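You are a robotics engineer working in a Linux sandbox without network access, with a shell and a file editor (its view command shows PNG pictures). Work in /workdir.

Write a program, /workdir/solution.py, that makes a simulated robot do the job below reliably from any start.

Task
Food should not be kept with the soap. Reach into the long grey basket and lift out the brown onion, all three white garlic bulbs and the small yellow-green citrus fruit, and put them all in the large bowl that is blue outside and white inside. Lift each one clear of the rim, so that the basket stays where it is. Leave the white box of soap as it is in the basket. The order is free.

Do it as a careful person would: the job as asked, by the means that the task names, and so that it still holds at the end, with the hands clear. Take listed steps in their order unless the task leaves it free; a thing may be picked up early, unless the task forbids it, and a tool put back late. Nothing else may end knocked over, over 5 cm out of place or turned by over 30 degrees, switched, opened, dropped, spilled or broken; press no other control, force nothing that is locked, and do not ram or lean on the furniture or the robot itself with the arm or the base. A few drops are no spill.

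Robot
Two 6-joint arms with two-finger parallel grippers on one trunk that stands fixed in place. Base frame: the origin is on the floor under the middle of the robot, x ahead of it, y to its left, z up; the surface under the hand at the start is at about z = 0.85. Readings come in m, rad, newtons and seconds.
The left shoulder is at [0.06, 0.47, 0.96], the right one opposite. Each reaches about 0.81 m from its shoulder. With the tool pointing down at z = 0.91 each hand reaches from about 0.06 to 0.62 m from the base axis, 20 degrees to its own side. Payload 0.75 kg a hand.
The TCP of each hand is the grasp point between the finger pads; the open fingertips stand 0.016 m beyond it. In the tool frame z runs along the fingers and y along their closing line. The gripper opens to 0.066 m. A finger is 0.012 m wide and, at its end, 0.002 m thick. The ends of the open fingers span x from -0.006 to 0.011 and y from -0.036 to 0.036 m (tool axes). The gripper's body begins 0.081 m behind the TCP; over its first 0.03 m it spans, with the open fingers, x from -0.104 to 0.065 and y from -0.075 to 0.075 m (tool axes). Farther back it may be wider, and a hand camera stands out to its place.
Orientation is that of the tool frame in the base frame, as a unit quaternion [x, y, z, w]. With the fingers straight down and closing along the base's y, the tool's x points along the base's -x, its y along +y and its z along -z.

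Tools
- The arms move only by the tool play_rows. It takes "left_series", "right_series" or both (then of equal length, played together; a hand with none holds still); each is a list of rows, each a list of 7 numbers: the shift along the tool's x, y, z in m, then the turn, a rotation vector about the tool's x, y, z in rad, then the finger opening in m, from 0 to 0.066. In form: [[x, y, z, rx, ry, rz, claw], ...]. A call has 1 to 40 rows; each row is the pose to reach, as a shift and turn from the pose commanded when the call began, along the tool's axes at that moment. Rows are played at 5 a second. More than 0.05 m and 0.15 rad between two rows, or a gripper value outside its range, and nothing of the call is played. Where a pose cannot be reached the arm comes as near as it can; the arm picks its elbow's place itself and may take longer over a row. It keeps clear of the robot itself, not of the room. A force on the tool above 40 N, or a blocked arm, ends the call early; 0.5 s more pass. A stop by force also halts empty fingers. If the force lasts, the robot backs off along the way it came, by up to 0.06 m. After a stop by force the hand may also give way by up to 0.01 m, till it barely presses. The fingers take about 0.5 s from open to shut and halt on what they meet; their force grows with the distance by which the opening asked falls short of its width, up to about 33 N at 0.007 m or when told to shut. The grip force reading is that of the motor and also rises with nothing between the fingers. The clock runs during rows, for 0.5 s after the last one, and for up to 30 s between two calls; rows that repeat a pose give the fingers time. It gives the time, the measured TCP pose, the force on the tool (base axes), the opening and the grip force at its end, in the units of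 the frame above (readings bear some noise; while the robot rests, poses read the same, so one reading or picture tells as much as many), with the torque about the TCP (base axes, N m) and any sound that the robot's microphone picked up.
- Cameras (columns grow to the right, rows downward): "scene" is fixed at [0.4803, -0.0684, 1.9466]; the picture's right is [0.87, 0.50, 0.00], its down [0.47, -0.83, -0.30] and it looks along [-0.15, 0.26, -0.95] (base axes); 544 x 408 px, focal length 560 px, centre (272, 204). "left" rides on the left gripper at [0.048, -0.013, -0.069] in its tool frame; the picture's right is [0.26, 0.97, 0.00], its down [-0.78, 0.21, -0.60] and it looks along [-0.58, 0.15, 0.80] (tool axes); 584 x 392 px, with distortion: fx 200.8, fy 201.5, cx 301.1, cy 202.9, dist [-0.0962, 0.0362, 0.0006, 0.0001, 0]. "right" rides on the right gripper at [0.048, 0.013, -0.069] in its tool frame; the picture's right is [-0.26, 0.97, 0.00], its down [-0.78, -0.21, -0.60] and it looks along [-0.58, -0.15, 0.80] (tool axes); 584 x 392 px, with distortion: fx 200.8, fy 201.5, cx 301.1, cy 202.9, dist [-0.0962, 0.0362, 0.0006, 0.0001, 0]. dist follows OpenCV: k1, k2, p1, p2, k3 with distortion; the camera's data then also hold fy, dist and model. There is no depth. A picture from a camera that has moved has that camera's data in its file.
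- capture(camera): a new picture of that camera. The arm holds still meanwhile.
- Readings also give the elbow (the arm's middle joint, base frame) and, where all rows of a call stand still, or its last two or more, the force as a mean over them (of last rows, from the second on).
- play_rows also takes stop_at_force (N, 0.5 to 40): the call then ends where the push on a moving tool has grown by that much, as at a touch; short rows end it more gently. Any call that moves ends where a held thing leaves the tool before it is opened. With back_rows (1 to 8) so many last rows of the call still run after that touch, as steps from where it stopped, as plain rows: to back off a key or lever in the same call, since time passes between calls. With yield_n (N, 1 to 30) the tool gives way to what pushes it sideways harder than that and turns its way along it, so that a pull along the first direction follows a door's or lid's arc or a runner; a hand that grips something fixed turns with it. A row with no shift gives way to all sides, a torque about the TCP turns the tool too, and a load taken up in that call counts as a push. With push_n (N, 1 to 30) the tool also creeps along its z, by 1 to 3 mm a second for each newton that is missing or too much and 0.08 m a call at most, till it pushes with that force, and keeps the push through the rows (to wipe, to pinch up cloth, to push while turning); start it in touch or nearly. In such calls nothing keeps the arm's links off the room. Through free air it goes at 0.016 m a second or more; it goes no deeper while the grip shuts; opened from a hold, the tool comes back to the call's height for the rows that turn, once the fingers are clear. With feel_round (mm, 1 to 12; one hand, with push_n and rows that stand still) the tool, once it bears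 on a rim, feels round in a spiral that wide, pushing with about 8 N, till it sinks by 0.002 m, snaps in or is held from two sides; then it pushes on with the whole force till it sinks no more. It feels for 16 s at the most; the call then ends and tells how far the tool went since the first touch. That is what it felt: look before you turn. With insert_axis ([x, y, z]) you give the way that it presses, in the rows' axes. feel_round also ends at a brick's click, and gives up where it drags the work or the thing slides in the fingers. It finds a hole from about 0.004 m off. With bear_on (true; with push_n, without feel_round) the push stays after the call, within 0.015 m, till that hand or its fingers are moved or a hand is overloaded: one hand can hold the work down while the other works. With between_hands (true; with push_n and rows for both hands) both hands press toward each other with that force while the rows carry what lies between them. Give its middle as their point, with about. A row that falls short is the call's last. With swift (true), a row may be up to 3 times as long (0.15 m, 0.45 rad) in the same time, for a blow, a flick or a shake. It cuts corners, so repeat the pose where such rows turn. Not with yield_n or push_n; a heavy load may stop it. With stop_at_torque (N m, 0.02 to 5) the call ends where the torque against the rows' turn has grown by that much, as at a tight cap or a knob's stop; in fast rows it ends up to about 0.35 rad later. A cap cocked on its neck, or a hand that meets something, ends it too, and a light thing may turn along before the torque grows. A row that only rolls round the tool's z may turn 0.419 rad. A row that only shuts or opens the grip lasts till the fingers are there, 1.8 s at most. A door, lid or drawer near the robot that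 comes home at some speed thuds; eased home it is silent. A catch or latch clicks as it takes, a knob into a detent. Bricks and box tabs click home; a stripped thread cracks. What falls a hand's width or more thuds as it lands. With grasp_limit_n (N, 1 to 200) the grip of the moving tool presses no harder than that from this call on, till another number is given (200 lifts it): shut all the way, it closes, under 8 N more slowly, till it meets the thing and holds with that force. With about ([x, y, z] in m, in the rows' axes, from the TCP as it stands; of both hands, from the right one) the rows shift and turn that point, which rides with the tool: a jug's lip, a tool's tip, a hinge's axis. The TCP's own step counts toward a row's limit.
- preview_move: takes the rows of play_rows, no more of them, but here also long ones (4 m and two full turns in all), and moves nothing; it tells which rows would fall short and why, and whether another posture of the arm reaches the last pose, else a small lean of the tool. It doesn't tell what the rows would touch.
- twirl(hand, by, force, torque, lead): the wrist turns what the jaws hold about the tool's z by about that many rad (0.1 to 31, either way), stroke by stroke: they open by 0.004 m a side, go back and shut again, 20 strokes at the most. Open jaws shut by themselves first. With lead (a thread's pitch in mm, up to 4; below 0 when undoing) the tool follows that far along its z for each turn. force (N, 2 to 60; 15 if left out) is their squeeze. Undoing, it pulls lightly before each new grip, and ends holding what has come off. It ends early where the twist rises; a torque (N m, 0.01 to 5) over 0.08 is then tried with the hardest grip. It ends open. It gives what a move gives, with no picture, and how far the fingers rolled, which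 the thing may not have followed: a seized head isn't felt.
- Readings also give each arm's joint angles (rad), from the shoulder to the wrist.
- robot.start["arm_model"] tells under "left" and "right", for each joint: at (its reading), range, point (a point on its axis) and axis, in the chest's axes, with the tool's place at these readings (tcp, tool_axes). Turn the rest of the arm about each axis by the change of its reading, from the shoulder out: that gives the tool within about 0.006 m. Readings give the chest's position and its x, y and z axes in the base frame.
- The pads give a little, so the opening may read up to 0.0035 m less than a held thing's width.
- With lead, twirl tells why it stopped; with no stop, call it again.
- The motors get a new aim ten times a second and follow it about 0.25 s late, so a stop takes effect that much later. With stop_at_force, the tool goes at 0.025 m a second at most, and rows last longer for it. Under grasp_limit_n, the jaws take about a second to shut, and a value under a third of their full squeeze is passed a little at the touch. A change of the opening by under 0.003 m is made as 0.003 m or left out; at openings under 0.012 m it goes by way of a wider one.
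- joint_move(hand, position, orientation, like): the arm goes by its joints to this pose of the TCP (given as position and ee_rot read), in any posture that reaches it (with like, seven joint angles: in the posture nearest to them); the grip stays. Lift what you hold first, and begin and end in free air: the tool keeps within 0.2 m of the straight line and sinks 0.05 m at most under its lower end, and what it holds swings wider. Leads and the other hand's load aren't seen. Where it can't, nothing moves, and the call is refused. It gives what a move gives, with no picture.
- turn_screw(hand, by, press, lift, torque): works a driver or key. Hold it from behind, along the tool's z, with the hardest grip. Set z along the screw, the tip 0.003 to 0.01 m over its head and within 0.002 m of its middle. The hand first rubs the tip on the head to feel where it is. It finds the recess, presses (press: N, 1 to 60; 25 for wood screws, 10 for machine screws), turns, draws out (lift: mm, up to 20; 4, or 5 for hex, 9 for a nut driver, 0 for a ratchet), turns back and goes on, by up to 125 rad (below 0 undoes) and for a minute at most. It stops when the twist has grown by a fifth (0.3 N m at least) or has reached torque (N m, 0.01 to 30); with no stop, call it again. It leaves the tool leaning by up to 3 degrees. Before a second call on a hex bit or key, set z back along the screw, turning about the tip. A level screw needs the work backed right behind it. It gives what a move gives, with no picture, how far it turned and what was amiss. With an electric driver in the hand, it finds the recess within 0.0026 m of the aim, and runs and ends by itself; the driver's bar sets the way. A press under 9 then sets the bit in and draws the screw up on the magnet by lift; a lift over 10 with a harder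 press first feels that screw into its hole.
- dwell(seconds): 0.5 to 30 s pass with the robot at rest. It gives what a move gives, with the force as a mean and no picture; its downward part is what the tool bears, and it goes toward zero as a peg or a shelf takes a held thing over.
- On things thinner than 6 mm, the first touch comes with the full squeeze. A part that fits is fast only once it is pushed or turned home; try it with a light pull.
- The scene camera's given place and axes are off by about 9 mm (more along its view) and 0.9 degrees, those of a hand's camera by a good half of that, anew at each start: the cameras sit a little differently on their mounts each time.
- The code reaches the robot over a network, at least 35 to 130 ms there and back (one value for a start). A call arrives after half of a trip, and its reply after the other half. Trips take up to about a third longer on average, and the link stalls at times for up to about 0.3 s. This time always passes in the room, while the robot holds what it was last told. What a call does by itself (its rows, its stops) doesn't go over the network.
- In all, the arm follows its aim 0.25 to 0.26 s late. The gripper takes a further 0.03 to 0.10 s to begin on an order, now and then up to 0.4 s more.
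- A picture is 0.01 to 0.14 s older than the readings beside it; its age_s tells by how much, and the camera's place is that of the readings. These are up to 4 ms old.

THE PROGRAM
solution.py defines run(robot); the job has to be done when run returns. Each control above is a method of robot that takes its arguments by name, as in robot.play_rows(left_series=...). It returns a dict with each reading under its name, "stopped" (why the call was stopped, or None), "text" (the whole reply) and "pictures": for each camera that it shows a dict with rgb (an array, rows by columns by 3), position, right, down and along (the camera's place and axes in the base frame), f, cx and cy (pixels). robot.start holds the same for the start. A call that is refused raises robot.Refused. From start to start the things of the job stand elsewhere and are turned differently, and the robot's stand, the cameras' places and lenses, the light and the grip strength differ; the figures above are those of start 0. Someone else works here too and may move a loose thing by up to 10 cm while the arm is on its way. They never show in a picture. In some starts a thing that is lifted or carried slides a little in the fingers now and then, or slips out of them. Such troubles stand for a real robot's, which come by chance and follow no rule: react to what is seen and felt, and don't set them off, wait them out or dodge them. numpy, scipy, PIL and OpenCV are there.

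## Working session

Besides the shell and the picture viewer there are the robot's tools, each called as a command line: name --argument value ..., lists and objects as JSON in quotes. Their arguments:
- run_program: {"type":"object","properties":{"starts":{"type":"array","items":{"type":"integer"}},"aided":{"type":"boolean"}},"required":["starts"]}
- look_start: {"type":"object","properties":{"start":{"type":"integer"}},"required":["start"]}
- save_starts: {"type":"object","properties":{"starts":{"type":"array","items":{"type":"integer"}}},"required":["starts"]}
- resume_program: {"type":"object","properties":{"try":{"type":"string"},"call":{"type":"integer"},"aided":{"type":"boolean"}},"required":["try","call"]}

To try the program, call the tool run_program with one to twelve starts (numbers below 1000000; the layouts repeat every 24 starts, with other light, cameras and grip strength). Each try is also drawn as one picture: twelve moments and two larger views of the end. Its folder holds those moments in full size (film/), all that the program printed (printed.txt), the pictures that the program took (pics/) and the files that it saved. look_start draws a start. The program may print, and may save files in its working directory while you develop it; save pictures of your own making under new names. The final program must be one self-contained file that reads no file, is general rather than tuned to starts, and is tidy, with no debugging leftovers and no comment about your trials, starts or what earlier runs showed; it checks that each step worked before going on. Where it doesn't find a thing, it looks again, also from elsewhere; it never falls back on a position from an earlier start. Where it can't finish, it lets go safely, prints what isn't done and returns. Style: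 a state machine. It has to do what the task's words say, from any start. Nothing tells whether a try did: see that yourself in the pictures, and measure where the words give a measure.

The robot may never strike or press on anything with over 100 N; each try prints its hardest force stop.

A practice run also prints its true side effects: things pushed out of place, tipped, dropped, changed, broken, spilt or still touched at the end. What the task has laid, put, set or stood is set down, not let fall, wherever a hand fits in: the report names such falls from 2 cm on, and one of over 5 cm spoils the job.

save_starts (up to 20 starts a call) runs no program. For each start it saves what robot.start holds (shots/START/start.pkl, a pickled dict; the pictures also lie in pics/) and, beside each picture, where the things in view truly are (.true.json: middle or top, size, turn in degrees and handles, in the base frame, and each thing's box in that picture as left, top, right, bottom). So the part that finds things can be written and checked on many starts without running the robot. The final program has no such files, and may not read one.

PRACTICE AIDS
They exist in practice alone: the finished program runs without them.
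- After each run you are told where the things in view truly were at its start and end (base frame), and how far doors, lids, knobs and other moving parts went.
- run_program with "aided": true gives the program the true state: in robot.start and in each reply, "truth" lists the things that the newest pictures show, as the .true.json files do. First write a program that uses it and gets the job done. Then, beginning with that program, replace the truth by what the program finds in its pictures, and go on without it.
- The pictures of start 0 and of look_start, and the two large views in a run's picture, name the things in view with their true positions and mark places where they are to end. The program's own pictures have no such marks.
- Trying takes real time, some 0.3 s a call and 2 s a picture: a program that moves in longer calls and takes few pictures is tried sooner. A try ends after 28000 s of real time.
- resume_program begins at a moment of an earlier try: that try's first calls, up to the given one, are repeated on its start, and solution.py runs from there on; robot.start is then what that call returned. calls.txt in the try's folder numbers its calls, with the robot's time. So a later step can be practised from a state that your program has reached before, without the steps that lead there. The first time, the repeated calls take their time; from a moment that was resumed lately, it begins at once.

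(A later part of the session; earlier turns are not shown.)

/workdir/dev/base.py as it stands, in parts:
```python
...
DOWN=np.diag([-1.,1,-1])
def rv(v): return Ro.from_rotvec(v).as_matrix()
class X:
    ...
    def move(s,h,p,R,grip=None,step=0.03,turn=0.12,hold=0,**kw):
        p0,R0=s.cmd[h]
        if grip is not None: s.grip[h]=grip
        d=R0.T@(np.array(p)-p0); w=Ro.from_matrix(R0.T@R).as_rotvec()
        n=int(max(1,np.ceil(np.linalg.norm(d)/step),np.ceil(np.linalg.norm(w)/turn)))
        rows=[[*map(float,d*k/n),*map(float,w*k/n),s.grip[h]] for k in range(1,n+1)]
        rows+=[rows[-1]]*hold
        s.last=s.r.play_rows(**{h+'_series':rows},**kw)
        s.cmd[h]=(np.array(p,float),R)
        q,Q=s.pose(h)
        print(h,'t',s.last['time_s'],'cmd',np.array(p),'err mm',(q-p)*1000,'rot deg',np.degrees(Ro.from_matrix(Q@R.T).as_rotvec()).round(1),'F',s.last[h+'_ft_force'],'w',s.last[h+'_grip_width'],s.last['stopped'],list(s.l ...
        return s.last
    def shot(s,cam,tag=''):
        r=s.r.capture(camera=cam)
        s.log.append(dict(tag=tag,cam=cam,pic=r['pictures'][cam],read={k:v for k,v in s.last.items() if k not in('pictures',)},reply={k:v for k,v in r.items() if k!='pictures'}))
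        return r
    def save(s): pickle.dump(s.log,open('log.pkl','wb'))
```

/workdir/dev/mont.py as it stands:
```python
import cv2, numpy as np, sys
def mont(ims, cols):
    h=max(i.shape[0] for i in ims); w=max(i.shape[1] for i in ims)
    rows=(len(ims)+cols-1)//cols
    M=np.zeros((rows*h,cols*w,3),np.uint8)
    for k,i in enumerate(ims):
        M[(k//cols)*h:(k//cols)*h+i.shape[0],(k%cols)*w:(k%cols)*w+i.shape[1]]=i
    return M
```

run_program --starts '[22]' --aided true

```text
start 22: the program ran to its end; ended at 21 s after 18 calls; force stops 0; side effects: none; picture: runs/004_start22/film.png
truly, at the start (base frame, m): onion middle [0.336, -0.158, 0.88], turned -93.0 degrees; serving bowl top [0.623, 0.005, 0.858], turned 15.0 degrees; garlic bulb middle [0.309, 0.069, 0.869], turned 1.0 degrees; garlic bulb middle [0.301, -0.002, 0.87], turned -92.0 degrees; garlic bulb middle [0.36, 0.027, 0.871], turned -40.0 degrees; calamansi middle [0.352, -0.092, 0.867], turned -90.0 degrees; grey basket middle [0.33, -0.061, 0.885], turned -90.0 degrees; laundry soap box middle [0.295, -0.101, 0.884], turned -90.0 degrees; serving bowl middle [0.623, 0.005, 0.9], turned 15.0 degrees
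truly, at the end (base frame, m): onion middle [0.336, -0.158, 0.88], turned -93.0 degrees; serving bowl top [0.623, 0.005, 0.858], turned 15.0 degrees; garlic bulb middle [0.309, 0.069, 0.869], turned 1.0 degrees; garlic bulb middle [0.301, -0.002, 0.87], turned -92.0 degrees; garlic bulb middle [0.36, 0.027, 0.871], turned -40.0 degrees; calamansi middle [0.352, -0.092, 0.867], turned -90.0 degrees; grey basket middle [0.33, -0.061, 0.885], turned -90.0 degrees; laundry soap box middle [0.295, -0.101, 0.884], turned -90.0 degrees; serving bowl middle [0.623, 0.005, 0.9], turned 15.0 degrees
right t 1.3 cmd [ 0.3  -0.22  1.2 ] err mm [ 3.1  4.4 -8.7] rot deg [-0.8  1.  -0.2] F [-0.4, -0.3, -8.8] w 0.0661 None []
time_s: 1.3
left_position: [0.2741, 0.0958, 1.1361]
left_ee_rot: [0.001, 1.0, 0.006, -0.003]
left_ft_force: [-7.0, 13.5, -11.5]
left_moment: [-0.32, -0.16, -0.03]
left_grip_width: 0.0661
left_grasp_force: 0.0
left_joint angles: [1.051, 0.339, 0.0, 0.848, 0.0, 1.97, 1.049]
left_elbow: [0.1369, 0.3349, 1.223]
right_position: [0.3031, -0.2156, 1.1913]
right_ee_rot: [0.002, 1.0, -0.007, -0.009]
right_ft_force: [-0.4, -0.3, -8.8]
right_moment: [0.27, -0.27, -0.12]
right_grip_width: 0.0661
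right_grasp_force: 0.0
right_joint angles: [0.806, 0.103, 0.0, 0.988, 0.005, 2.073, 0.812]
right_elbow: [0.122, -0.4052, 1.2521]
right joints allow a turn about the tool's z of: [2.094, -3.84]
chest position: [0.0, 0.0001, 0.9599]
chest axes: [[1.0, 0.0, 0.0], [0.0, 1.0, 0.0], [0.0, 0.0, 1.0]]
left t 2.3 cmd [0.3  0.12 1.13] err mm [ 0.6 -3.9 -7.7] rot deg [0.8 0.6 0.2] F [13.3, -21.6, 14.1] w 0.0661 None []
every row is in reach
right t 6.2 cmd [ 0.3  -0.07  1.11] err mm [-1.9 -1.6  6.9] rot deg [ 0.4 -0.4  0.2] F [1.0, 2.0, 8.3] w 0.0661 None []
taken dict_keys(['stopped', 'text', 'taken', 'truth', 'pictures'])
left t 8.2 cmd [0.3  0.12 1.13] err mm [ 1.1 -2.8 -7.5] rot deg [ 0.7  0.7 -0.3] F [10.0, -15.5, 7.8] w 0.0661 None []
left t 10.2 cmd [0.3  0.12 1.13] err mm [ 1.4 -2.4 -7.3] rot deg [ 0.7  0.7 -0.3] F [10.1, -14.3, 8.9] w 0.0661 None []
left t 11.9 cmd [0.3  0.12 1.13] err mm [ 1.8 -2.2 -7.8] rot deg [  0.6   0.8 -15.4] F [6.9, -10.7, 3.0] w 0.0661 None []
left t 16.5 cmd [0.3  0.12 1.13] err mm [ 2.8 -0.8 -6.2] rot deg [  0.5   0.7 -14.5] F [7.7, -11.7, 7.1] w 0.0661 None []
left t 18.5 cmd [0.3  0.12 1.13] err mm [ 2.   0.1 -5.7] rot deg [  0.6   0.9 -14.5] F [3.1, -6.0, 2.2] w 0.0661 None []
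left t 20.5 cmd [0.3  0.12 1.13] err mm [ 2.1  0.  -5.4] rot deg [  0.5   0.8 -14.5] F [2.8, -4.2, 2.0] w 0.0661 None []
```

```bash
cd /workdir; ls -R runs/004_start22 | head -50; cat runs/004_start22/calls.txt | cut -c1-200; python3 - <<'E'
import sys; sys.path.insert(0,'dev')
from mont import *
import pickle
L=pickle.load(open('runs/004_start22/log.pkl','rb'))
ims=[]
for l in L[:7]:
    im=l['pic']['rgb'][:,:,::-1]
    im=(255*(im/255.)**0.55).astype(np.uint8)[::-1,::-1].copy()
    cv2.putText(im,str(l['tag']),(5,25),0,0.9,(0,255,255),2)
    ims.append(im)
cv2.imwrite('view/a.png',mont(ims[:6],2))
E
```

```text
runs/004_start22:
calls.txt
film
film.png
log.pkl
pics
printed.txt
solution.py

runs/004_start22/film:
00_0s.png
01_0s.png
02_6s.png
03_6s.png
04_12s.png
05_12s.png
06_18s.png
07_18s.png
08_21s.png
09_21s.png
10_21s.png
11_21s.png

runs/004_start22/pics:
000_left.json
000_left.png
000_right.json
000_right.png
000_scene.json
000_scene.png
006_right.json
006_right.png
008_right.json
008_right.png
010_right.json
010_right.png
013_right.json
013_right.png
015_right.json
015_right.png
018_right.json
018_right.png
020_right.json
020_right.png
021_scene.json
021_scene.png
1 1.3 s play_rows
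2 2.3 s play_rows
3 2.5 s preview_move
4 6.2 s play_rows
5 6.2 s capture
6 8.2 s play_rows
7 8.2 s capture
8 10.2 s play_rows
9 10.2 s capture
10 11.9 s play_rows
11 12.0 s capture
12 16.5 s play_rows
13 16.6 s capture
14 18.5 s play_rows
15 18.5 s capture
16 20.5 s play_rows
17 20.5 s capture
18 20.6 s capture
```

View /workdir/view/a.png

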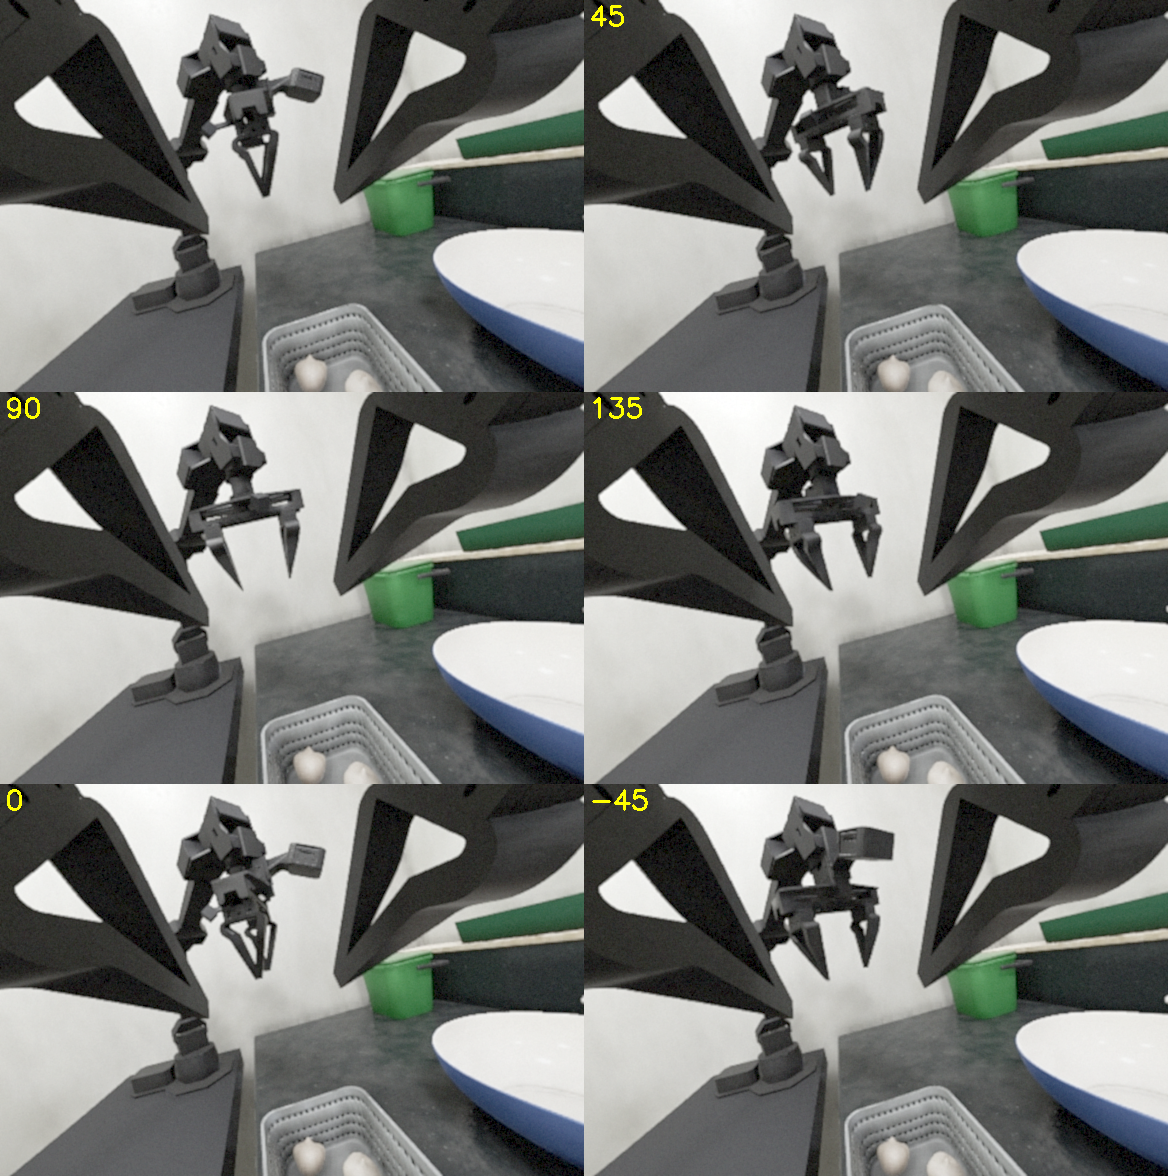

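```bash
cd /workdir; cat > dev/cam.py <<'E'
import numpy as np, cv2
from scipy.spatial.transform import Rotation as Ro
np.set_printoptions(precision=4,suppress=True,linewidth=200)
def proj(pic,P):
    P=np.atleast_2d(P)-pic['position']
    x=P@pic['right'];y=P@pic['down'];z=P@pic['along']
    x=x/z;y=y/z
    if 'dist' in pic:
        k1,k2,p1,p2,k3=pic['dist']; r2=x*x+y*y; g=1+k1*r2+k2*r2*r2
        x,y=x*g+2*p1*x*y+p2*(r2+2*x*x), y*g+p1*(r2+2*y*y)+2*p2*x*y
    return np.c_[pic['f']*x+pic['cx'],pic.get('fy',pic['f'])*y+pic['cy']]
def samp(pic,P,shape):
    uv=proj(pic,P.reshape(-1,3)).astype(np.float32).reshape(*shape,2)
    return cv2.remap(pic['rgb'],uv[...,0],uv[...,1],cv2.INTER_CUBIC)
def pose(read,h): return np.array(read[h+'_position']),Ro.from_quat(read[h+'_ee_rot']).as_matrix()
E
python3 - <<'E'
import sys; sys.path.insert(0,'dev')
from mont import *
from cam import *
import pickle
L=pickle.load(open('runs/004_start22/log.pkl','rb'))
ims=[]
for k,ax in ((0,0),(2,1)):
    l=L[k]; p,R=pose(l['read'],'left')
    a=np.arange(-0.13,0.11,0.00033); z=np.arange(-0.22,0.04,0.00033)
    A,Z=np.meshgrid(a,z); T=np.zeros(A.shape+(3,)); T[...,ax]=A; T[...,2]=Z
    im=samp(l['pic'],p+T@R.T,A.shape)[:,:,::-1]
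    im=(255*(im/255.)**0.55).astype(np.uint8).copy()
    for g in range(-12,11,2):
        u=int((g/100-a[0])/0.00033); cv2.line(im,(u,0),(u,im.shape[0]),(0,200,0),1); cv2.putText(im,str(g),(u,12),0,0.45,(0,0,255),1)
    for g in range(-22,4,2):
        u=int((g/100-z[0])/0.00033); cv2.line(im,(0,u),(im.shape[1],u),(0,200,0),1); cv2.putText(im,str(g),(0,u),0,0.45,(0,0,255),1)
    ims.append(im); print(R.T@(l['pic']['position']-p))
cv2.imwrite('view/a.png',mont(ims,2))
E
```

```text
[ 0.0158 -0.2731 -0.0045]
[ 0.2744  0.0131 -0.0032]
```

View /workdir/view/a.png

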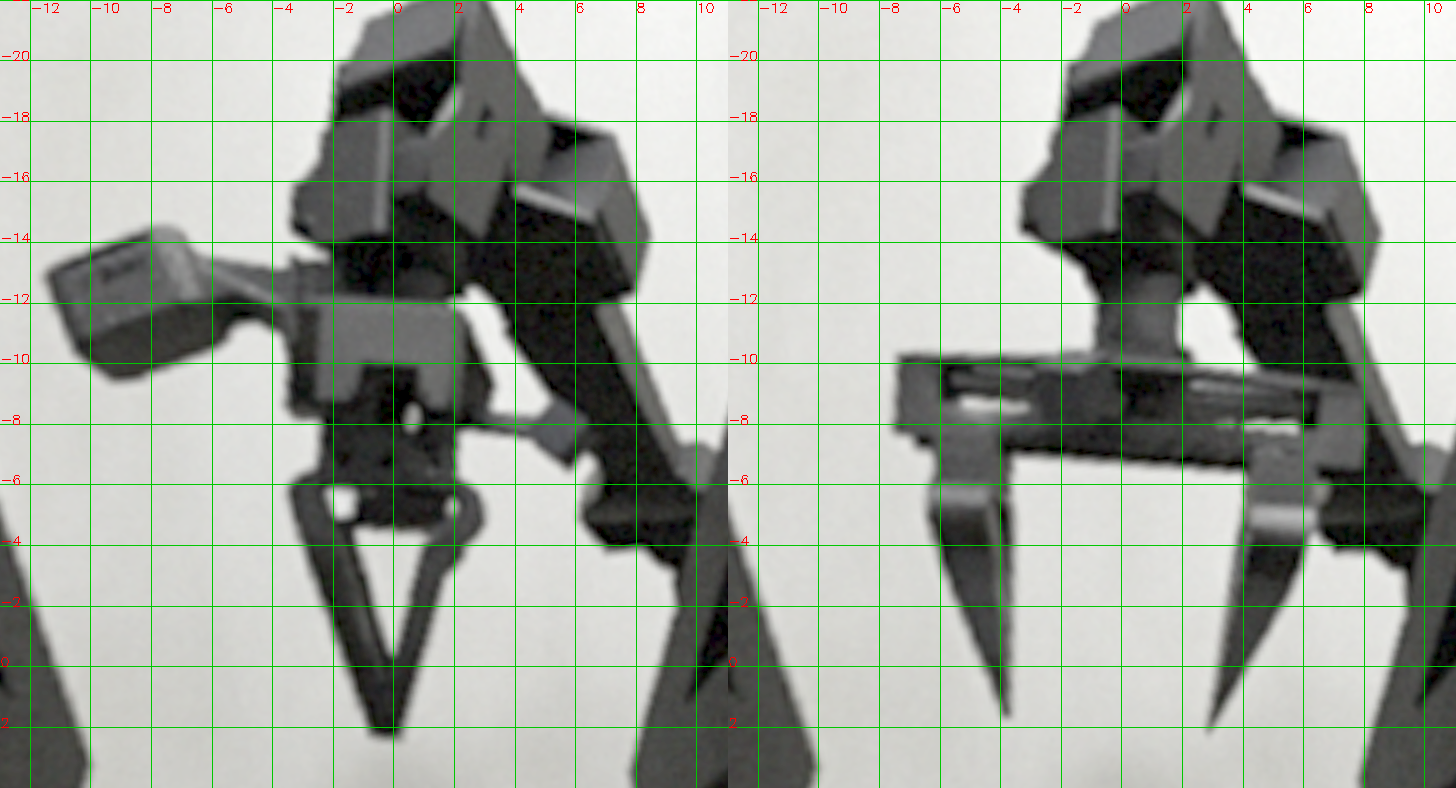

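```bash
cd /workdir; cat dev/base.py - > solution.py <<'E'
def tilt(az,t,roll=0): return rv([0,0,np.radians(az)])@rv([0,-np.radians(t),0])@rv([0,0,np.radians(roll)])@DOWN
def run(robot):
    x=X(robot)
    x.move('left',[0.30,0.35,1.18],DOWN)
    x.move('right',[0.36,-0.2,1.12],tilt(40,30))
    x.move('right',[0.44,-0.20,0.99],tilt(45,75)); x.shot('right','bowl')
    x.move('right',[0.46,-0.17,0.955],tilt(45,80)); x.shot('right','bowl')
    x.move('right',[0.44,-0.20,1.1],tilt(45,60))
    x.move('right',[0.30,-0.4,1.15],DOWN)
    x.shot('scene')
    for p in ([0.36,-0.06,1.10],[0.36,-0.06,1.03],[0.34,0.04,0.98],[0.34,-0.15,0.98],[0.34,-0.158,0.94]):
        x.move('left',p,DOWN,hold=2); x.shot('left','top')
    x.move('left',[0.36,-0.06,1.05],DOWN)
    for g in (0.066,0.04,0.02,0.0):
        x.move('left',[0.5,0.05,1.05],tilt(-40,20),grip=g,hold=3); x.shot('left','fing')
    x.save()
E
```

```text
(no output)
```

run_program --starts '[22]' --aided true

```text
start 22: the program ran to its end; ended at 31 s after 28 calls; force stops 0; side effects: none; picture: runs/005_start22/film.png
truly, at the start (base frame, m): onion middle [0.336, -0.158, 0.88], turned -93.0 degrees; serving bowl top [0.623, 0.005, 0.858], turned 15.0 degrees; garlic bulb middle [0.309, 0.069, 0.869], turned 1.0 degrees; garlic bulb middle [0.301, -0.002, 0.87], turned -92.0 degrees; garlic bulb middle [0.36, 0.027, 0.871], turned -40.0 degrees; calamansi middle [0.352, -0.092, 0.867], turned -90.0 degrees; grey basket middle [0.33, -0.061, 0.885], turned -90.0 degrees; laundry soap box middle [0.295, -0.101, 0.884], turned -90.0 degrees; serving bowl middle [0.623, 0.005, 0.9], turned 15.0 degrees
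truly, at the end (base frame, m): onion middle [0.336, -0.158, 0.88], turned -93.0 degrees; serving bowl top [0.623, 0.005, 0.858], turned 15.0 degrees; garlic bulb middle [0.309, 0.069, 0.869], turned 1.0 degrees; garlic bulb middle [0.301, -0.002, 0.87], turned -92.0 degrees; garlic bulb middle [0.36, 0.027, 0.871], turned -40.0 degrees; calamansi middle [0.352, -0.092, 0.867], turned -90.0 degrees; grey basket middle [0.33, -0.061, 0.885], turned -90.0 degrees; serving bowl middle [0.623, 0.005, 0.9], turned 15.0 degrees; laundry soap box middle [0.295, -0.101, 0.884], turned -90.0 degrees; food waste caddy lid middle [0.789, 0.49, 1.045], turned to -0.0 degrees (shut 0.0, open 108.0); food waste caddy middle [0.79, 0.49, 0.944], turned -90.0 degrees
truly, parts that move: food waste caddy lid turns from 0 (shut) to 108 (open) degrees: -0 at the start, -0 to -0 on the way, -0 at the end
left t 2.3 cmd [0.3  0.35 1.18] err mm [ 2.9 -1.  -1.5] rot deg [-0.3  0.2  0. ] F [11.9, -6.2, 9.9] w 0.0661 None []
right t 4.7 cmd [ 0.36 -0.2   1.12] err mm [ 0.7  2.1 -4.8] rot deg [-0.5  0.6 -0.1] F [10.0, 9.6, 7.2] w 0.0661 None []
right t 6.3 cmd [ 0.44 -0.2   0.99] err mm [-27.8   1.7  50.3] rot deg [-9.6 10.1 -0.7] F [2.8, -0.3, 3.4] w 0.0661 None []
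right t 7.6 cmd [ 0.46  -0.17   0.955] err mm [-31.8  -8.2  42.1] rot deg [-10.   10.7  -1.5] F [0.6, 0.6, 6.0] w 0.0661 None []
right t 10.0 cmd [ 0.44 -0.2   1.1 ] err mm [-8.8 17.4 38.5] rot deg [-9.3 10.7 -1.2] F [-10.5, -6.8, -8.1] w 0.0661 None []
right t 12.3 cmd [ 0.3  -0.4   1.15] err mm [28.  72.1 77.3] rot deg [-3.8 -0.3  7.5] F [-12.7, -6.5, -17.2] w 0.0661 None []
left t 15.2 cmd [ 0.36 -0.06  1.1 ] err mm [-14.9 132.6  25.4] rot deg [-1.4 -0.9 -0.1] F [-2.9, 3.1, -8.8] w 0.0661 None []
left t 16.7 cmd [ 0.36 -0.06  1.03] err mm [-17.8 136.4  14.8] rot deg [1.1 1.  0.1] F [18.1, -23.7, 10.2] w 0.0661 None []
left t 18.5 cmd [0.34 0.04 0.98] err mm [-20.  135.5  19.2] rot deg [0.7 0.9 0.1] F [13.0, -14.9, 4.1] w 0.0661 None []
left t 20.9 cmd [ 0.34 -0.15  0.98] err mm [-18.8 139.1  28.2] rot deg [ 0.1  0.  -0.1] F [-14.4, 27.1, -9.8] w 0.0661 None []
left t 22.3 cmd [ 0.34  -0.158  0.94 ] err mm [-19.  137.4   9.1] rot deg [1.7 0.9 0. ] F [18.9, -35.0, 6.8] w 0.0661 None []
left t 23.8 cmd [ 0.36 -0.06  1.05] err mm [-19.2 133.1  14.6] rot deg [0.8 0.6 0. ] F [15.3, -23.8, 10.3] w 0.0661 None []
left t 26.4 cmd [0.5  0.05 1.05] err mm [-18.1 137.2  13.7] rot deg [0.5 1.3 0.1] F [14.8, -10.5, 5.0] w 0.0661 None []
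left t 28.0 cmd [0.5  0.05 1.05] err mm [-18.  136.9  13.3] rot deg [0.2 1.3 0.2] F [16.9, -11.9, 5.5] w 0.0399 None []
left t 29.6 cmd [0.5  0.05 1.05] err mm [-18.1 137.   13.5] rot deg [0.4 1.3 0.2] F [10.3, -7.0, 0.1] w 0.0201 None []
left t 31.1 cmd [0.5  0.05 1.05] err mm [-18.2 137.2  13.8] rot deg [0.4 1.3 0.2] F [10.6, -7.5, -0.1] w 0.0 None []
```

```bash
cd /workdir; python3 - <<'E'
import sys; sys.path.insert(0,'dev')
from mont import *
import pickle, json
for s in range(24):
    t=json.load(open(f'shots/{s}/pics/000_scene.true.json'))['things']
    g=lambda n:[np.array(o.get('top') or o['centre'])[:2] for o in t if n in o['name']]
    f=lambda p:'%.3f/%.3f'%(np.linalg.norm(p-[0.06,0.47]),np.linalg.norm(p-[0.06,-0.47]))
    print(s,'onion',f(g('onion')[0]),'cal',f(g('cal')[0]),'garl',*[f(p) for p in g('garlic')],'bowl',f(g('bowl')[0]))
L=pickle.load(open('runs/005_start22/log.pkl','rb'))
print(L[0]['read']['text'])
ims=[]
for k in (0,1,4,6,7,9,10,11):
    l=L[k]
    im=l['pic']['rgb'][:,:,::-1]
    im=(255*(im/255.)**0.7).astype(np.uint8).copy()
    cv2.putText(im,str(k),(5,25),0,0.9,(0,255,255),2)
    ims.append(im)
cv2.imwrite('view/a.png',mont(ims,2))
E
```

```text
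0 onion 0.475/0.618 cal 0.433/0.685 garl 0.296/0.819 0.334/0.749 0.362/0.797 bowl 0.614/0.880
1 onion 0.486/0.606 cal 0.443/0.674 garl 0.303/0.806 0.343/0.737 0.369/0.785 bowl 0.651/0.791
2 onion 0.532/0.618 cal 0.492/0.684 garl 0.358/0.809 0.394/0.740 0.423/0.792 bowl 0.677/0.788
3 onion 0.553/0.558 cal 0.507/0.624 garl 0.361/0.750 0.406/0.681 0.427/0.732 bowl 0.665/0.754
4 onion 0.632/0.463 cal 0.580/0.527 garl 0.422/0.649 0.477/0.580 0.487/0.633 bowl 0.705/0.783
5 onion 0.506/0.585 cal 0.461/0.652 garl 0.318/0.784 0.360/0.714 0.384/0.762 bowl 0.714/0.859
6 onion 0.538/0.624 cal 0.499/0.689 garl 0.366/0.813 0.401/0.744 0.432/0.796 bowl 0.736/0.781
7 onion 0.642/0.506 cal 0.594/0.568 garl 0.442/0.683 0.492/0.616 0.508/0.671 bowl 0.726/0.840
8 onion 0.585/0.506 cal 0.536/0.571 garl 0.381/0.697 0.433/0.628 0.447/0.679 bowl 0.637/0.829
9 onion 0.559/0.531 cal 0.511/0.597 garl 0.359/0.725 0.409/0.656 0.425/0.706 bowl 0.723/0.737
10 onion 0.598/0.547 cal 0.553/0.611 garl 0.406/0.730 0.451/0.662 0.472/0.715 bowl 0.723/0.897
11 onion 0.625/0.630 cal 0.589/0.692 garl 0.457/0.801 0.492/0.735 0.523/0.792 bowl 0.742/0.878
12 onion 0.542/0.628 cal 0.504/0.693 garl 0.372/0.815 0.407/0.747 0.438/0.799 bowl 0.743/0.790
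13 onion 0.574/0.517 cal 0.525/0.582 garl 0.372/0.709 0.422/0.640 0.437/0.691 bowl 0.685/0.803
14 onion 0.593/0.611 cal 0.554/0.675 garl 0.419/0.790 0.456/0.723 0.484/0.778 bowl 0.742/0.816
15 onion 0.631/0.635 cal 0.595/0.697 garl 0.464/0.805 0.498/0.740 0.529/0.796 bowl 0.725/0.917
16 onion 0.460/0.635 cal 0.419/0.703 garl 0.286/0.837 0.321/0.767 0.351/0.814 bowl 0.641/0.806
17 onion 0.592/0.499 cal 0.542/0.564 garl 0.388/0.690 0.440/0.621 0.453/0.672 bowl 0.673/0.793
18 onion 0.648/0.449 cal 0.596/0.512 garl 0.437/0.632 0.493/0.564 0.501/0.617 bowl 0.724/0.725
19 onion 0.574/0.517 cal 0.526/0.582 garl 0.372/0.709 0.422/0.640 0.437/0.691 bowl 0.708/0.820
20 onion 0.623/0.471 cal 0.571/0.536 garl 0.414/0.658 0.469/0.590 0.479/0.641 bowl 0.698/0.709
21 onion 0.537/0.553 cal 0.490/0.619 garl 0.342/0.749 0.389/0.679 0.408/0.729 bowl 0.675/0.785
22 onion 0.686/0.417 cal 0.633/0.478 garl 0.472/0.594 0.530/0.526 0.535/0.581 bowl 0.730/0.737
23 onion 0.562/0.567 cal 0.518/0.632 garl 0.373/0.756 0.417/0.688 0.439/0.739 bowl 0.719/0.798
time_s: 6.3
left_position: [0.302, 0.3503, 1.1786]
left_ee_rot: [-0.001, 1.0, -0.003, -0.003]
left_ft_force: [9.2, -6.0, 8.2]
left_moment: [-0.05, -0.35, 0.06]
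left_grip_width: 0.0661
left_grasp_force: 0.1
left_joint angles: [0.454, -0.22, 0.0, 1.407, 0.009, 1.958, 0.457]
left_elbow: [0.053, 0.4729, 1.266]
right_position: [0.4122, -0.1983, 1.0403]
right_ee_rot: [-0.323, 0.798, 0.193, 0.47]
right_ft_force: [2.8, -0.3, 3.4]
right_moment: [0.05, 0.21, 0.36]
right_grip_width: 0.0661
right_grasp_force: 0.1
right_joint angles: [0.583, -0.192, 0.0, 2.208, 1.187, 0.182, -1.271]
right_elbow: [0.0608, -0.469, 1.2659]
right hand out of reach, approached as far as the arm can: row 5 (row 5: the arm can't take that pose from this posture; short by 0.007 m and 0.035 rad)
right joints allow a turn about the tool's z of: [4.363, -1.745]
chest position: [0.0, 0.0001, 0.9599]
chest axes: [[1.0, 0.0, 0.0], [0.0, 1.0, 0.0], [0.0, 0.0, 1.0]]
```

View /workdir/view/a.png

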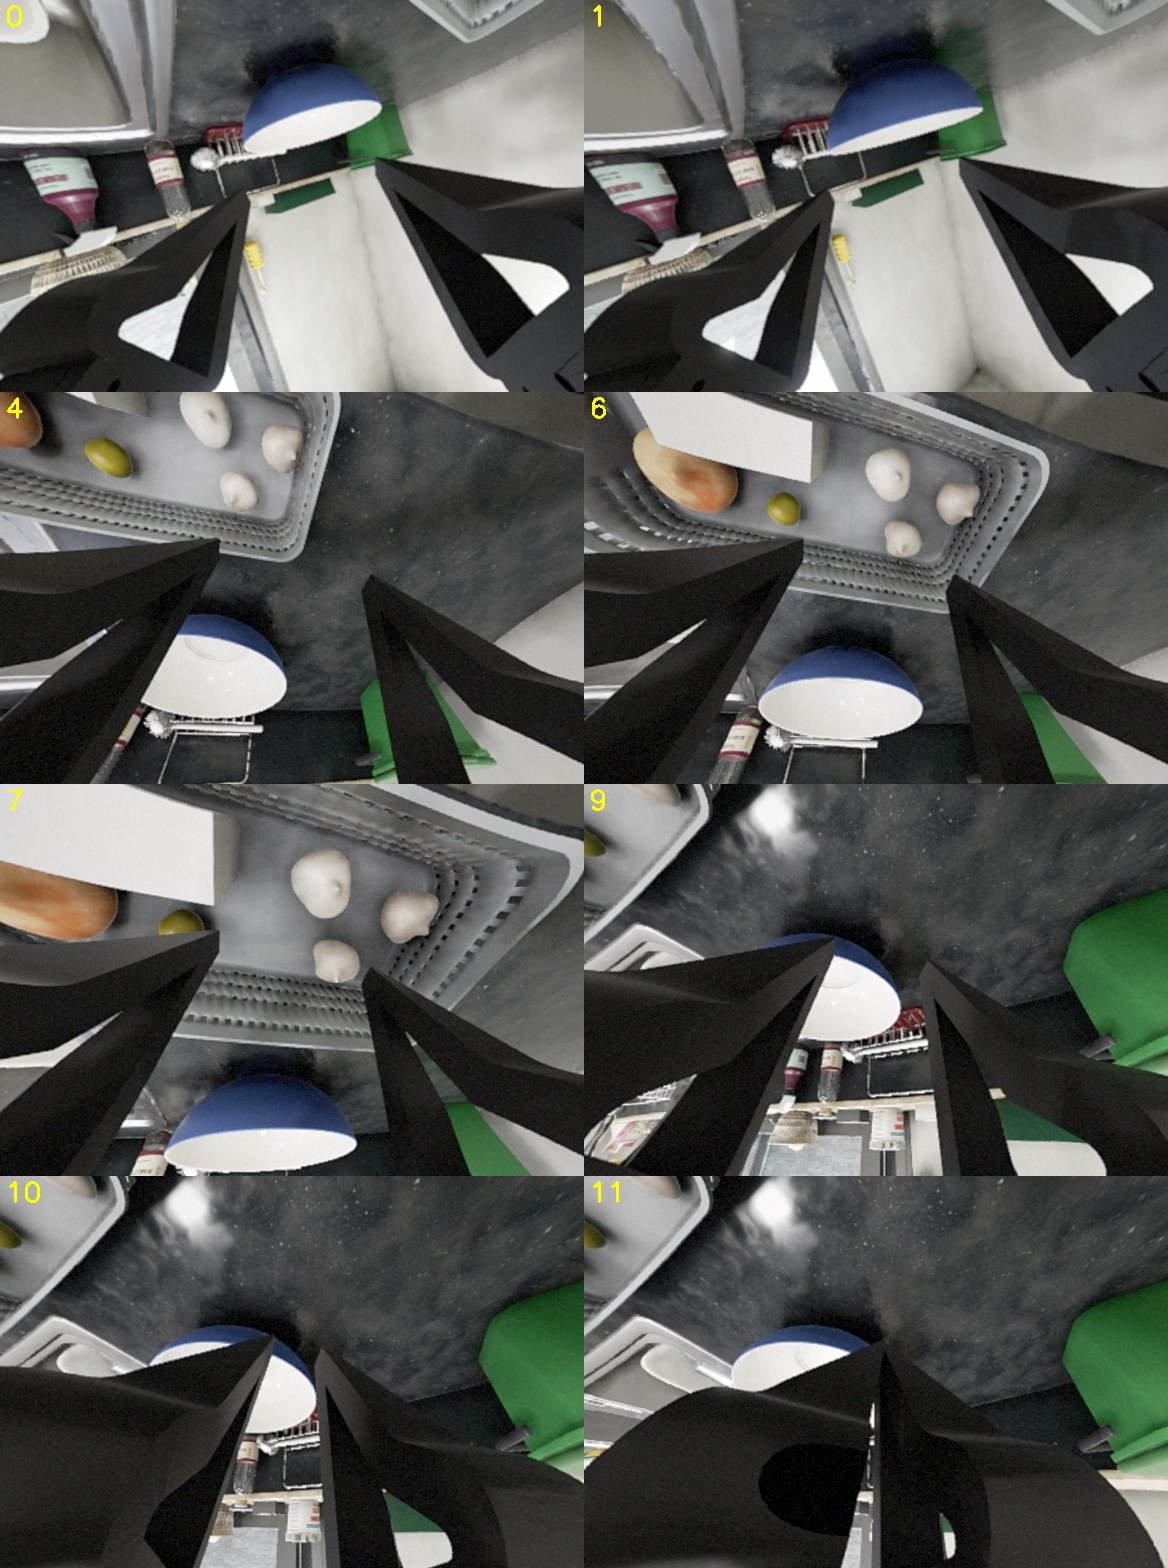

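```bash
cd /workdir; cat > dev/kin.py <<'E'
import numpy as np
from scipy.spatial.transform import Rotation as Ro
def Rz(a): c,s=np.cos(a),np.sin(a); return np.array([[c,-s,0],[s,c,0],[0,0,1.]])
def Ry(a): c,s=np.cos(a),np.sin(a); return np.array([[c,0,s],[0,1.,0],[-s,0,c]])
SH={'left':np.array([0.06,0.47,0.96]),'right':np.array([0.06,-0.47,0.96])}
def canon(h,q):
    q=np.array(q)[[0,1,3,4,5,6]]
    return q*([-1,1,1,-1,1,-1] if h=='left' else 1)
def fk(h,q):
    A=Rz(q[0]); B=A@Ry(q[1]+q[2]); R=B@Rz(q[3])@Ry(q[4])@Rz(q[5])
    return SH[h]+A@Ry(q[1])@[0.05955,0,0.3]+B[:,2]*0.3+R[:,2]*0.1998,R
def ik(h,p,R):
    w=p-R[:,2]*0.1998-SH[h]; a=np.hypot(0.05955,0.3); b=0.3; o=np.arctan2(0.05955,0.3)
    d=np.linalg.norm(w); c=(d*d-a*a-b*b)/(2*a*b)
    if abs(c)>1: return None
    e=np.arccos(c); q0=np.arctan2(w[1],w[0])
    u=np.arctan2(np.hypot(w[0],w[1]),w[2])-np.arctan2(b*np.sin(e),a+b*np.cos(e))
    q1=u-o; q2=e+o
    M=(Rz(q0)@Ry(q1+q2)).T@R
    return np.array([q0,q1,q2,np.arctan2(M[1,2],M[0,2]),np.arccos(M[2,2]),np.arctan2(M[2,1],-M[2,0])])
E
cat dev/base.py dev/kin.py - > solution.py <<'E'
def tilt(az,t,roll=0): return rv([0,0,np.radians(az)])@rv([0,-np.radians(t),0])@rv([0,0,np.radians(roll)])@DOWN
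def run(robot):
    x=X(robot)
    import builtins
    T={o['name']:np.array(o['centre']) for o in robot.start['truth'] if 'centre' in o} if isinstance(robot.start['truth'],list) else robot.start['truth']
    b=T['grey basket']; data=[]
    def jm(p,R):
        x.last=robot.joint_move(hand='left',position=list(map(float,p)),orientation=list(map(float,Ro.from_matrix(R).as_quat()))); x.cmd['left']=(np.array(p),R)
        rec()
    def rec():
        data.append((ik('left',*x.cmd['left']),canon('left',x.last['left_joint angles']),x.cmd['left'],x.pose('left'),x.last['left_ft_force'],x.last['time_s']))
    def mv(p,R,**k):
        x.move('left',p,R,**k); rec()
        if 'reach' in x.last['text']: print(x.last['text'])
    jm([b[0]+0.0,b[1]+0.03,1.08],tilt(-30,5,30)); x.shot('left','top')
    for az,t,roll,d in ((-45,10,45,[0,0,0.14]),(-45,10,0,[0,0,0.14]),(-45,15,-45,[0,0,0.14]),(-45,10,90,[0,0,0.14]),(-45,10,45,[0.02,0.08,0.14]),(-45,10,45,[0.02,0.08,0.09]),(-45,20,45,[0.02,-0.08,0.12]),(-45,20,45,[0.02,-0.08,0.07]),(-45,10,45,[0.03,0,0.09])):
        mv(b+d,tilt(az,t,roll),hold=1); x.shot('left','top')
    p=b+[0,0,0.12];R=tilt(-45,10,45)
    rng=np.random.default_rng(0)
    for k in range(40):
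        p=p+rng.normal(size=3)*[0.003,0.01][k%3==0]+0.2*(b+[0,0,0.12]-p)
        mv(p,R)
        if k%10==0: x.last=robot.dwell(seconds=1.0); rec()
    bw=T['serving bowl']; v=bw[:2]-SH['left'][:2]; az=np.degrees(np.arctan2(v[1],v[0])); r=np.linalg.norm(v)
    for rr,z,t in ((r-0.12,1.05,25),(r-0.08,1.0,30),(r-0.07,0.97,30)):
        mv([*(SH['left'][:2]+v/r*rr),z],tilt(az,t),hold=1); x.shot('left','bowl')
    x.shot('scene')
    x.save(); pickle.dump(data,open('data.pkl','wb'))
E
sed -i "s/^        print(h,'t'/        if 0: print(h,'t'/" solution.py
```

```text
(no output)
```

run_program --starts '[1,3,5]' --aided true

```text
start 1: the program ran to its end; ended at 65 s after 71 calls; force stops 0; side effects: none; picture: runs/006_start1/film.png
truly, at the start (base frame, m): onion middle [0.336, 0.07, 0.88], turned -93.0 degrees; serving bowl top [0.601, 0.107, 0.858], turned -26.0 degrees; garlic bulb middle [0.309, 0.297, 0.869], turned 1.0 degrees; garlic bulb middle [0.301, 0.226, 0.87], turned -92.0 degrees; garlic bulb middle [0.36, 0.255, 0.871], turned -40.0 degrees; calamansi middle [0.352, 0.137, 0.867], turned -90.0 degrees; grey basket middle [0.33, 0.167, 0.885], turned -90.0 degrees; laundry soap box middle [0.295, 0.127, 0.884], turned -90.0 degrees; serving bowl middle [0.601, 0.107, 0.9], turned -26.0 degrees
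truly, at the end (base frame, m): onion middle [0.336, 0.07, 0.88], turned -93.0 degrees; serving bowl top [0.601, 0.107, 0.858], turned -26.0 degrees; garlic bulb middle [0.309, 0.297, 0.869], turned 1.0 degrees; garlic bulb middle [0.301, 0.226, 0.87], turned -92.0 degrees; garlic bulb middle [0.36, 0.255, 0.871], turned -40.0 degrees; calamansi middle [0.352, 0.137, 0.867], turned -90.0 degrees; grey basket middle [0.33, 0.167, 0.885], turned -90.0 degrees; serving bowl middle [0.601, 0.107, 0.9], turned -26.0 degrees; laundry soap box middle [0.295, 0.127, 0.884], turned -90.0 degrees; wire caddy middle [0.891, -0.001, 0.941], turned -90.0 degrees; drip tray middle [0.89, -0.005, 0.855], turned -90.0 degrees; dish brush middle [0.888, -0.02, 0.917], turned -90.0 degrees; food waste caddy middle [0.79, 0.49, 0.944], turned -90.0 degrees; food waste caddy lid middle [0.789, 0.49, 1.045], turned to -0.0 degrees (shut 0.0, open 108.0)
truly, parts that move: food waste caddy lid turns from 0 (shut) to 108 (open) degrees: -0 at the start, -0 to -0 on the way, -0 at the end

start 3: the program ran to its end; ended at 63 s after 71 calls; force stops 0; side effects: none; picture: runs/006_start3/film.png
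truly, at the start (base frame, m): onion middle [0.356, 0.003, 0.88], turned -93.0 degrees; serving bowl top [0.589, 0.067, 0.858], turned 97.0 degrees; garlic bulb middle [0.329, 0.23, 0.869], turned 1.0 degrees; garlic bulb middle [0.321, 0.159, 0.87], turned -92.0 degrees; garlic bulb middle [0.38, 0.188, 0.871], turned -40.0 degrees; calamansi middle [0.372, 0.07, 0.867], turned -90.0 degrees; grey basket middle [0.35, 0.1, 0.885], turned -90.0 degrees; laundry soap box middle [0.315, 0.06, 0.884], turned -90.0 degrees; serving bowl middle [0.589, 0.067, 0.9], turned 97.0 degrees
truly, at the end (base frame, m): onion middle [0.356, 0.003, 0.88], turned -93.0 degrees; serving bowl top [0.589, 0.067, 0.858], turned 97.0 degrees; garlic bulb middle [0.329, 0.23, 0.869], turned 1.0 degrees; garlic bulb middle [0.321, 0.159, 0.87], turned -92.0 degrees; garlic bulb middle [0.38, 0.188, 0.871], turned -40.0 degrees; calamansi middle [0.372, 0.07, 0.867], turned -90.0 degrees; grey basket middle [0.35, 0.1, 0.885], turned -90.0 degrees; serving bowl middle [0.589, 0.067, 0.9], turned 97.0 degrees; laundry soap box middle [0.315, 0.06, 0.884], turned -90.0 degrees; wire caddy middle [0.941, -0.001, 0.941], turned -90.0 degrees; drip tray middle [0.94, -0.005, 0.855], turned -90.0 degrees; dish brush middle [0.938, -0.02, 0.917], turned -90.0 degrees

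start 5: the program crashed; ended at 59 s after 64 calls; force stops 0; side effects: none; picture: runs/006_start5/film.png
truly, at the start (base frame, m): onion middle [0.336, 0.046, 0.88], turned -93.0 degrees; serving bowl top [0.683, 0.121, 0.858], turned -87.0 degrees; garlic bulb middle [0.309, 0.273, 0.869], turned 1.0 degrees; garlic bulb middle [0.301, 0.202, 0.87], turned -92.0 degrees; garlic bulb middle [0.36, 0.231, 0.871], turned -40.0 degrees; calamansi middle [0.352, 0.113, 0.867], turned -90.0 degrees; grey basket middle [0.33, 0.143, 0.885], turned -90.0 degrees; laundry soap box middle [0.295, 0.103, 0.884], turned -90.0 degrees
truly, at the end (base frame, m): onion middle [0.336, 0.046, 0.88], turned -93.0 degrees; serving bowl top [0.683, 0.121, 0.858], turned -87.0 degrees; garlic bulb middle [0.309, 0.273, 0.869], turned 1.0 degrees; garlic bulb middle [0.301, 0.202, 0.87], turned -92.0 degrees; garlic bulb middle [0.36, 0.231, 0.871], turned -40.0 degrees; calamansi middle [0.352, 0.113, 0.867], turned -90.0 degrees; grey basket middle [0.33, 0.143, 0.885], turned -90.0 degrees; laundry soap box middle [0.295, 0.103, 0.884], turned -90.0 degrees; serving bowl middle [0.683, 0.121, 0.9], turned -87.0 degrees
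Traceback (most recent call last):
  File "solution.py", line 73, in run
    bw=T['serving bowl']; v=bw[:2]-SH['left'][:2]; az=np.degrees(np.arctan2(v[1],v[0])); r=np.linalg.norm(v)
       ~^^^^^^^^^^^^^^^^
KeyError: 'serving bowl'
```

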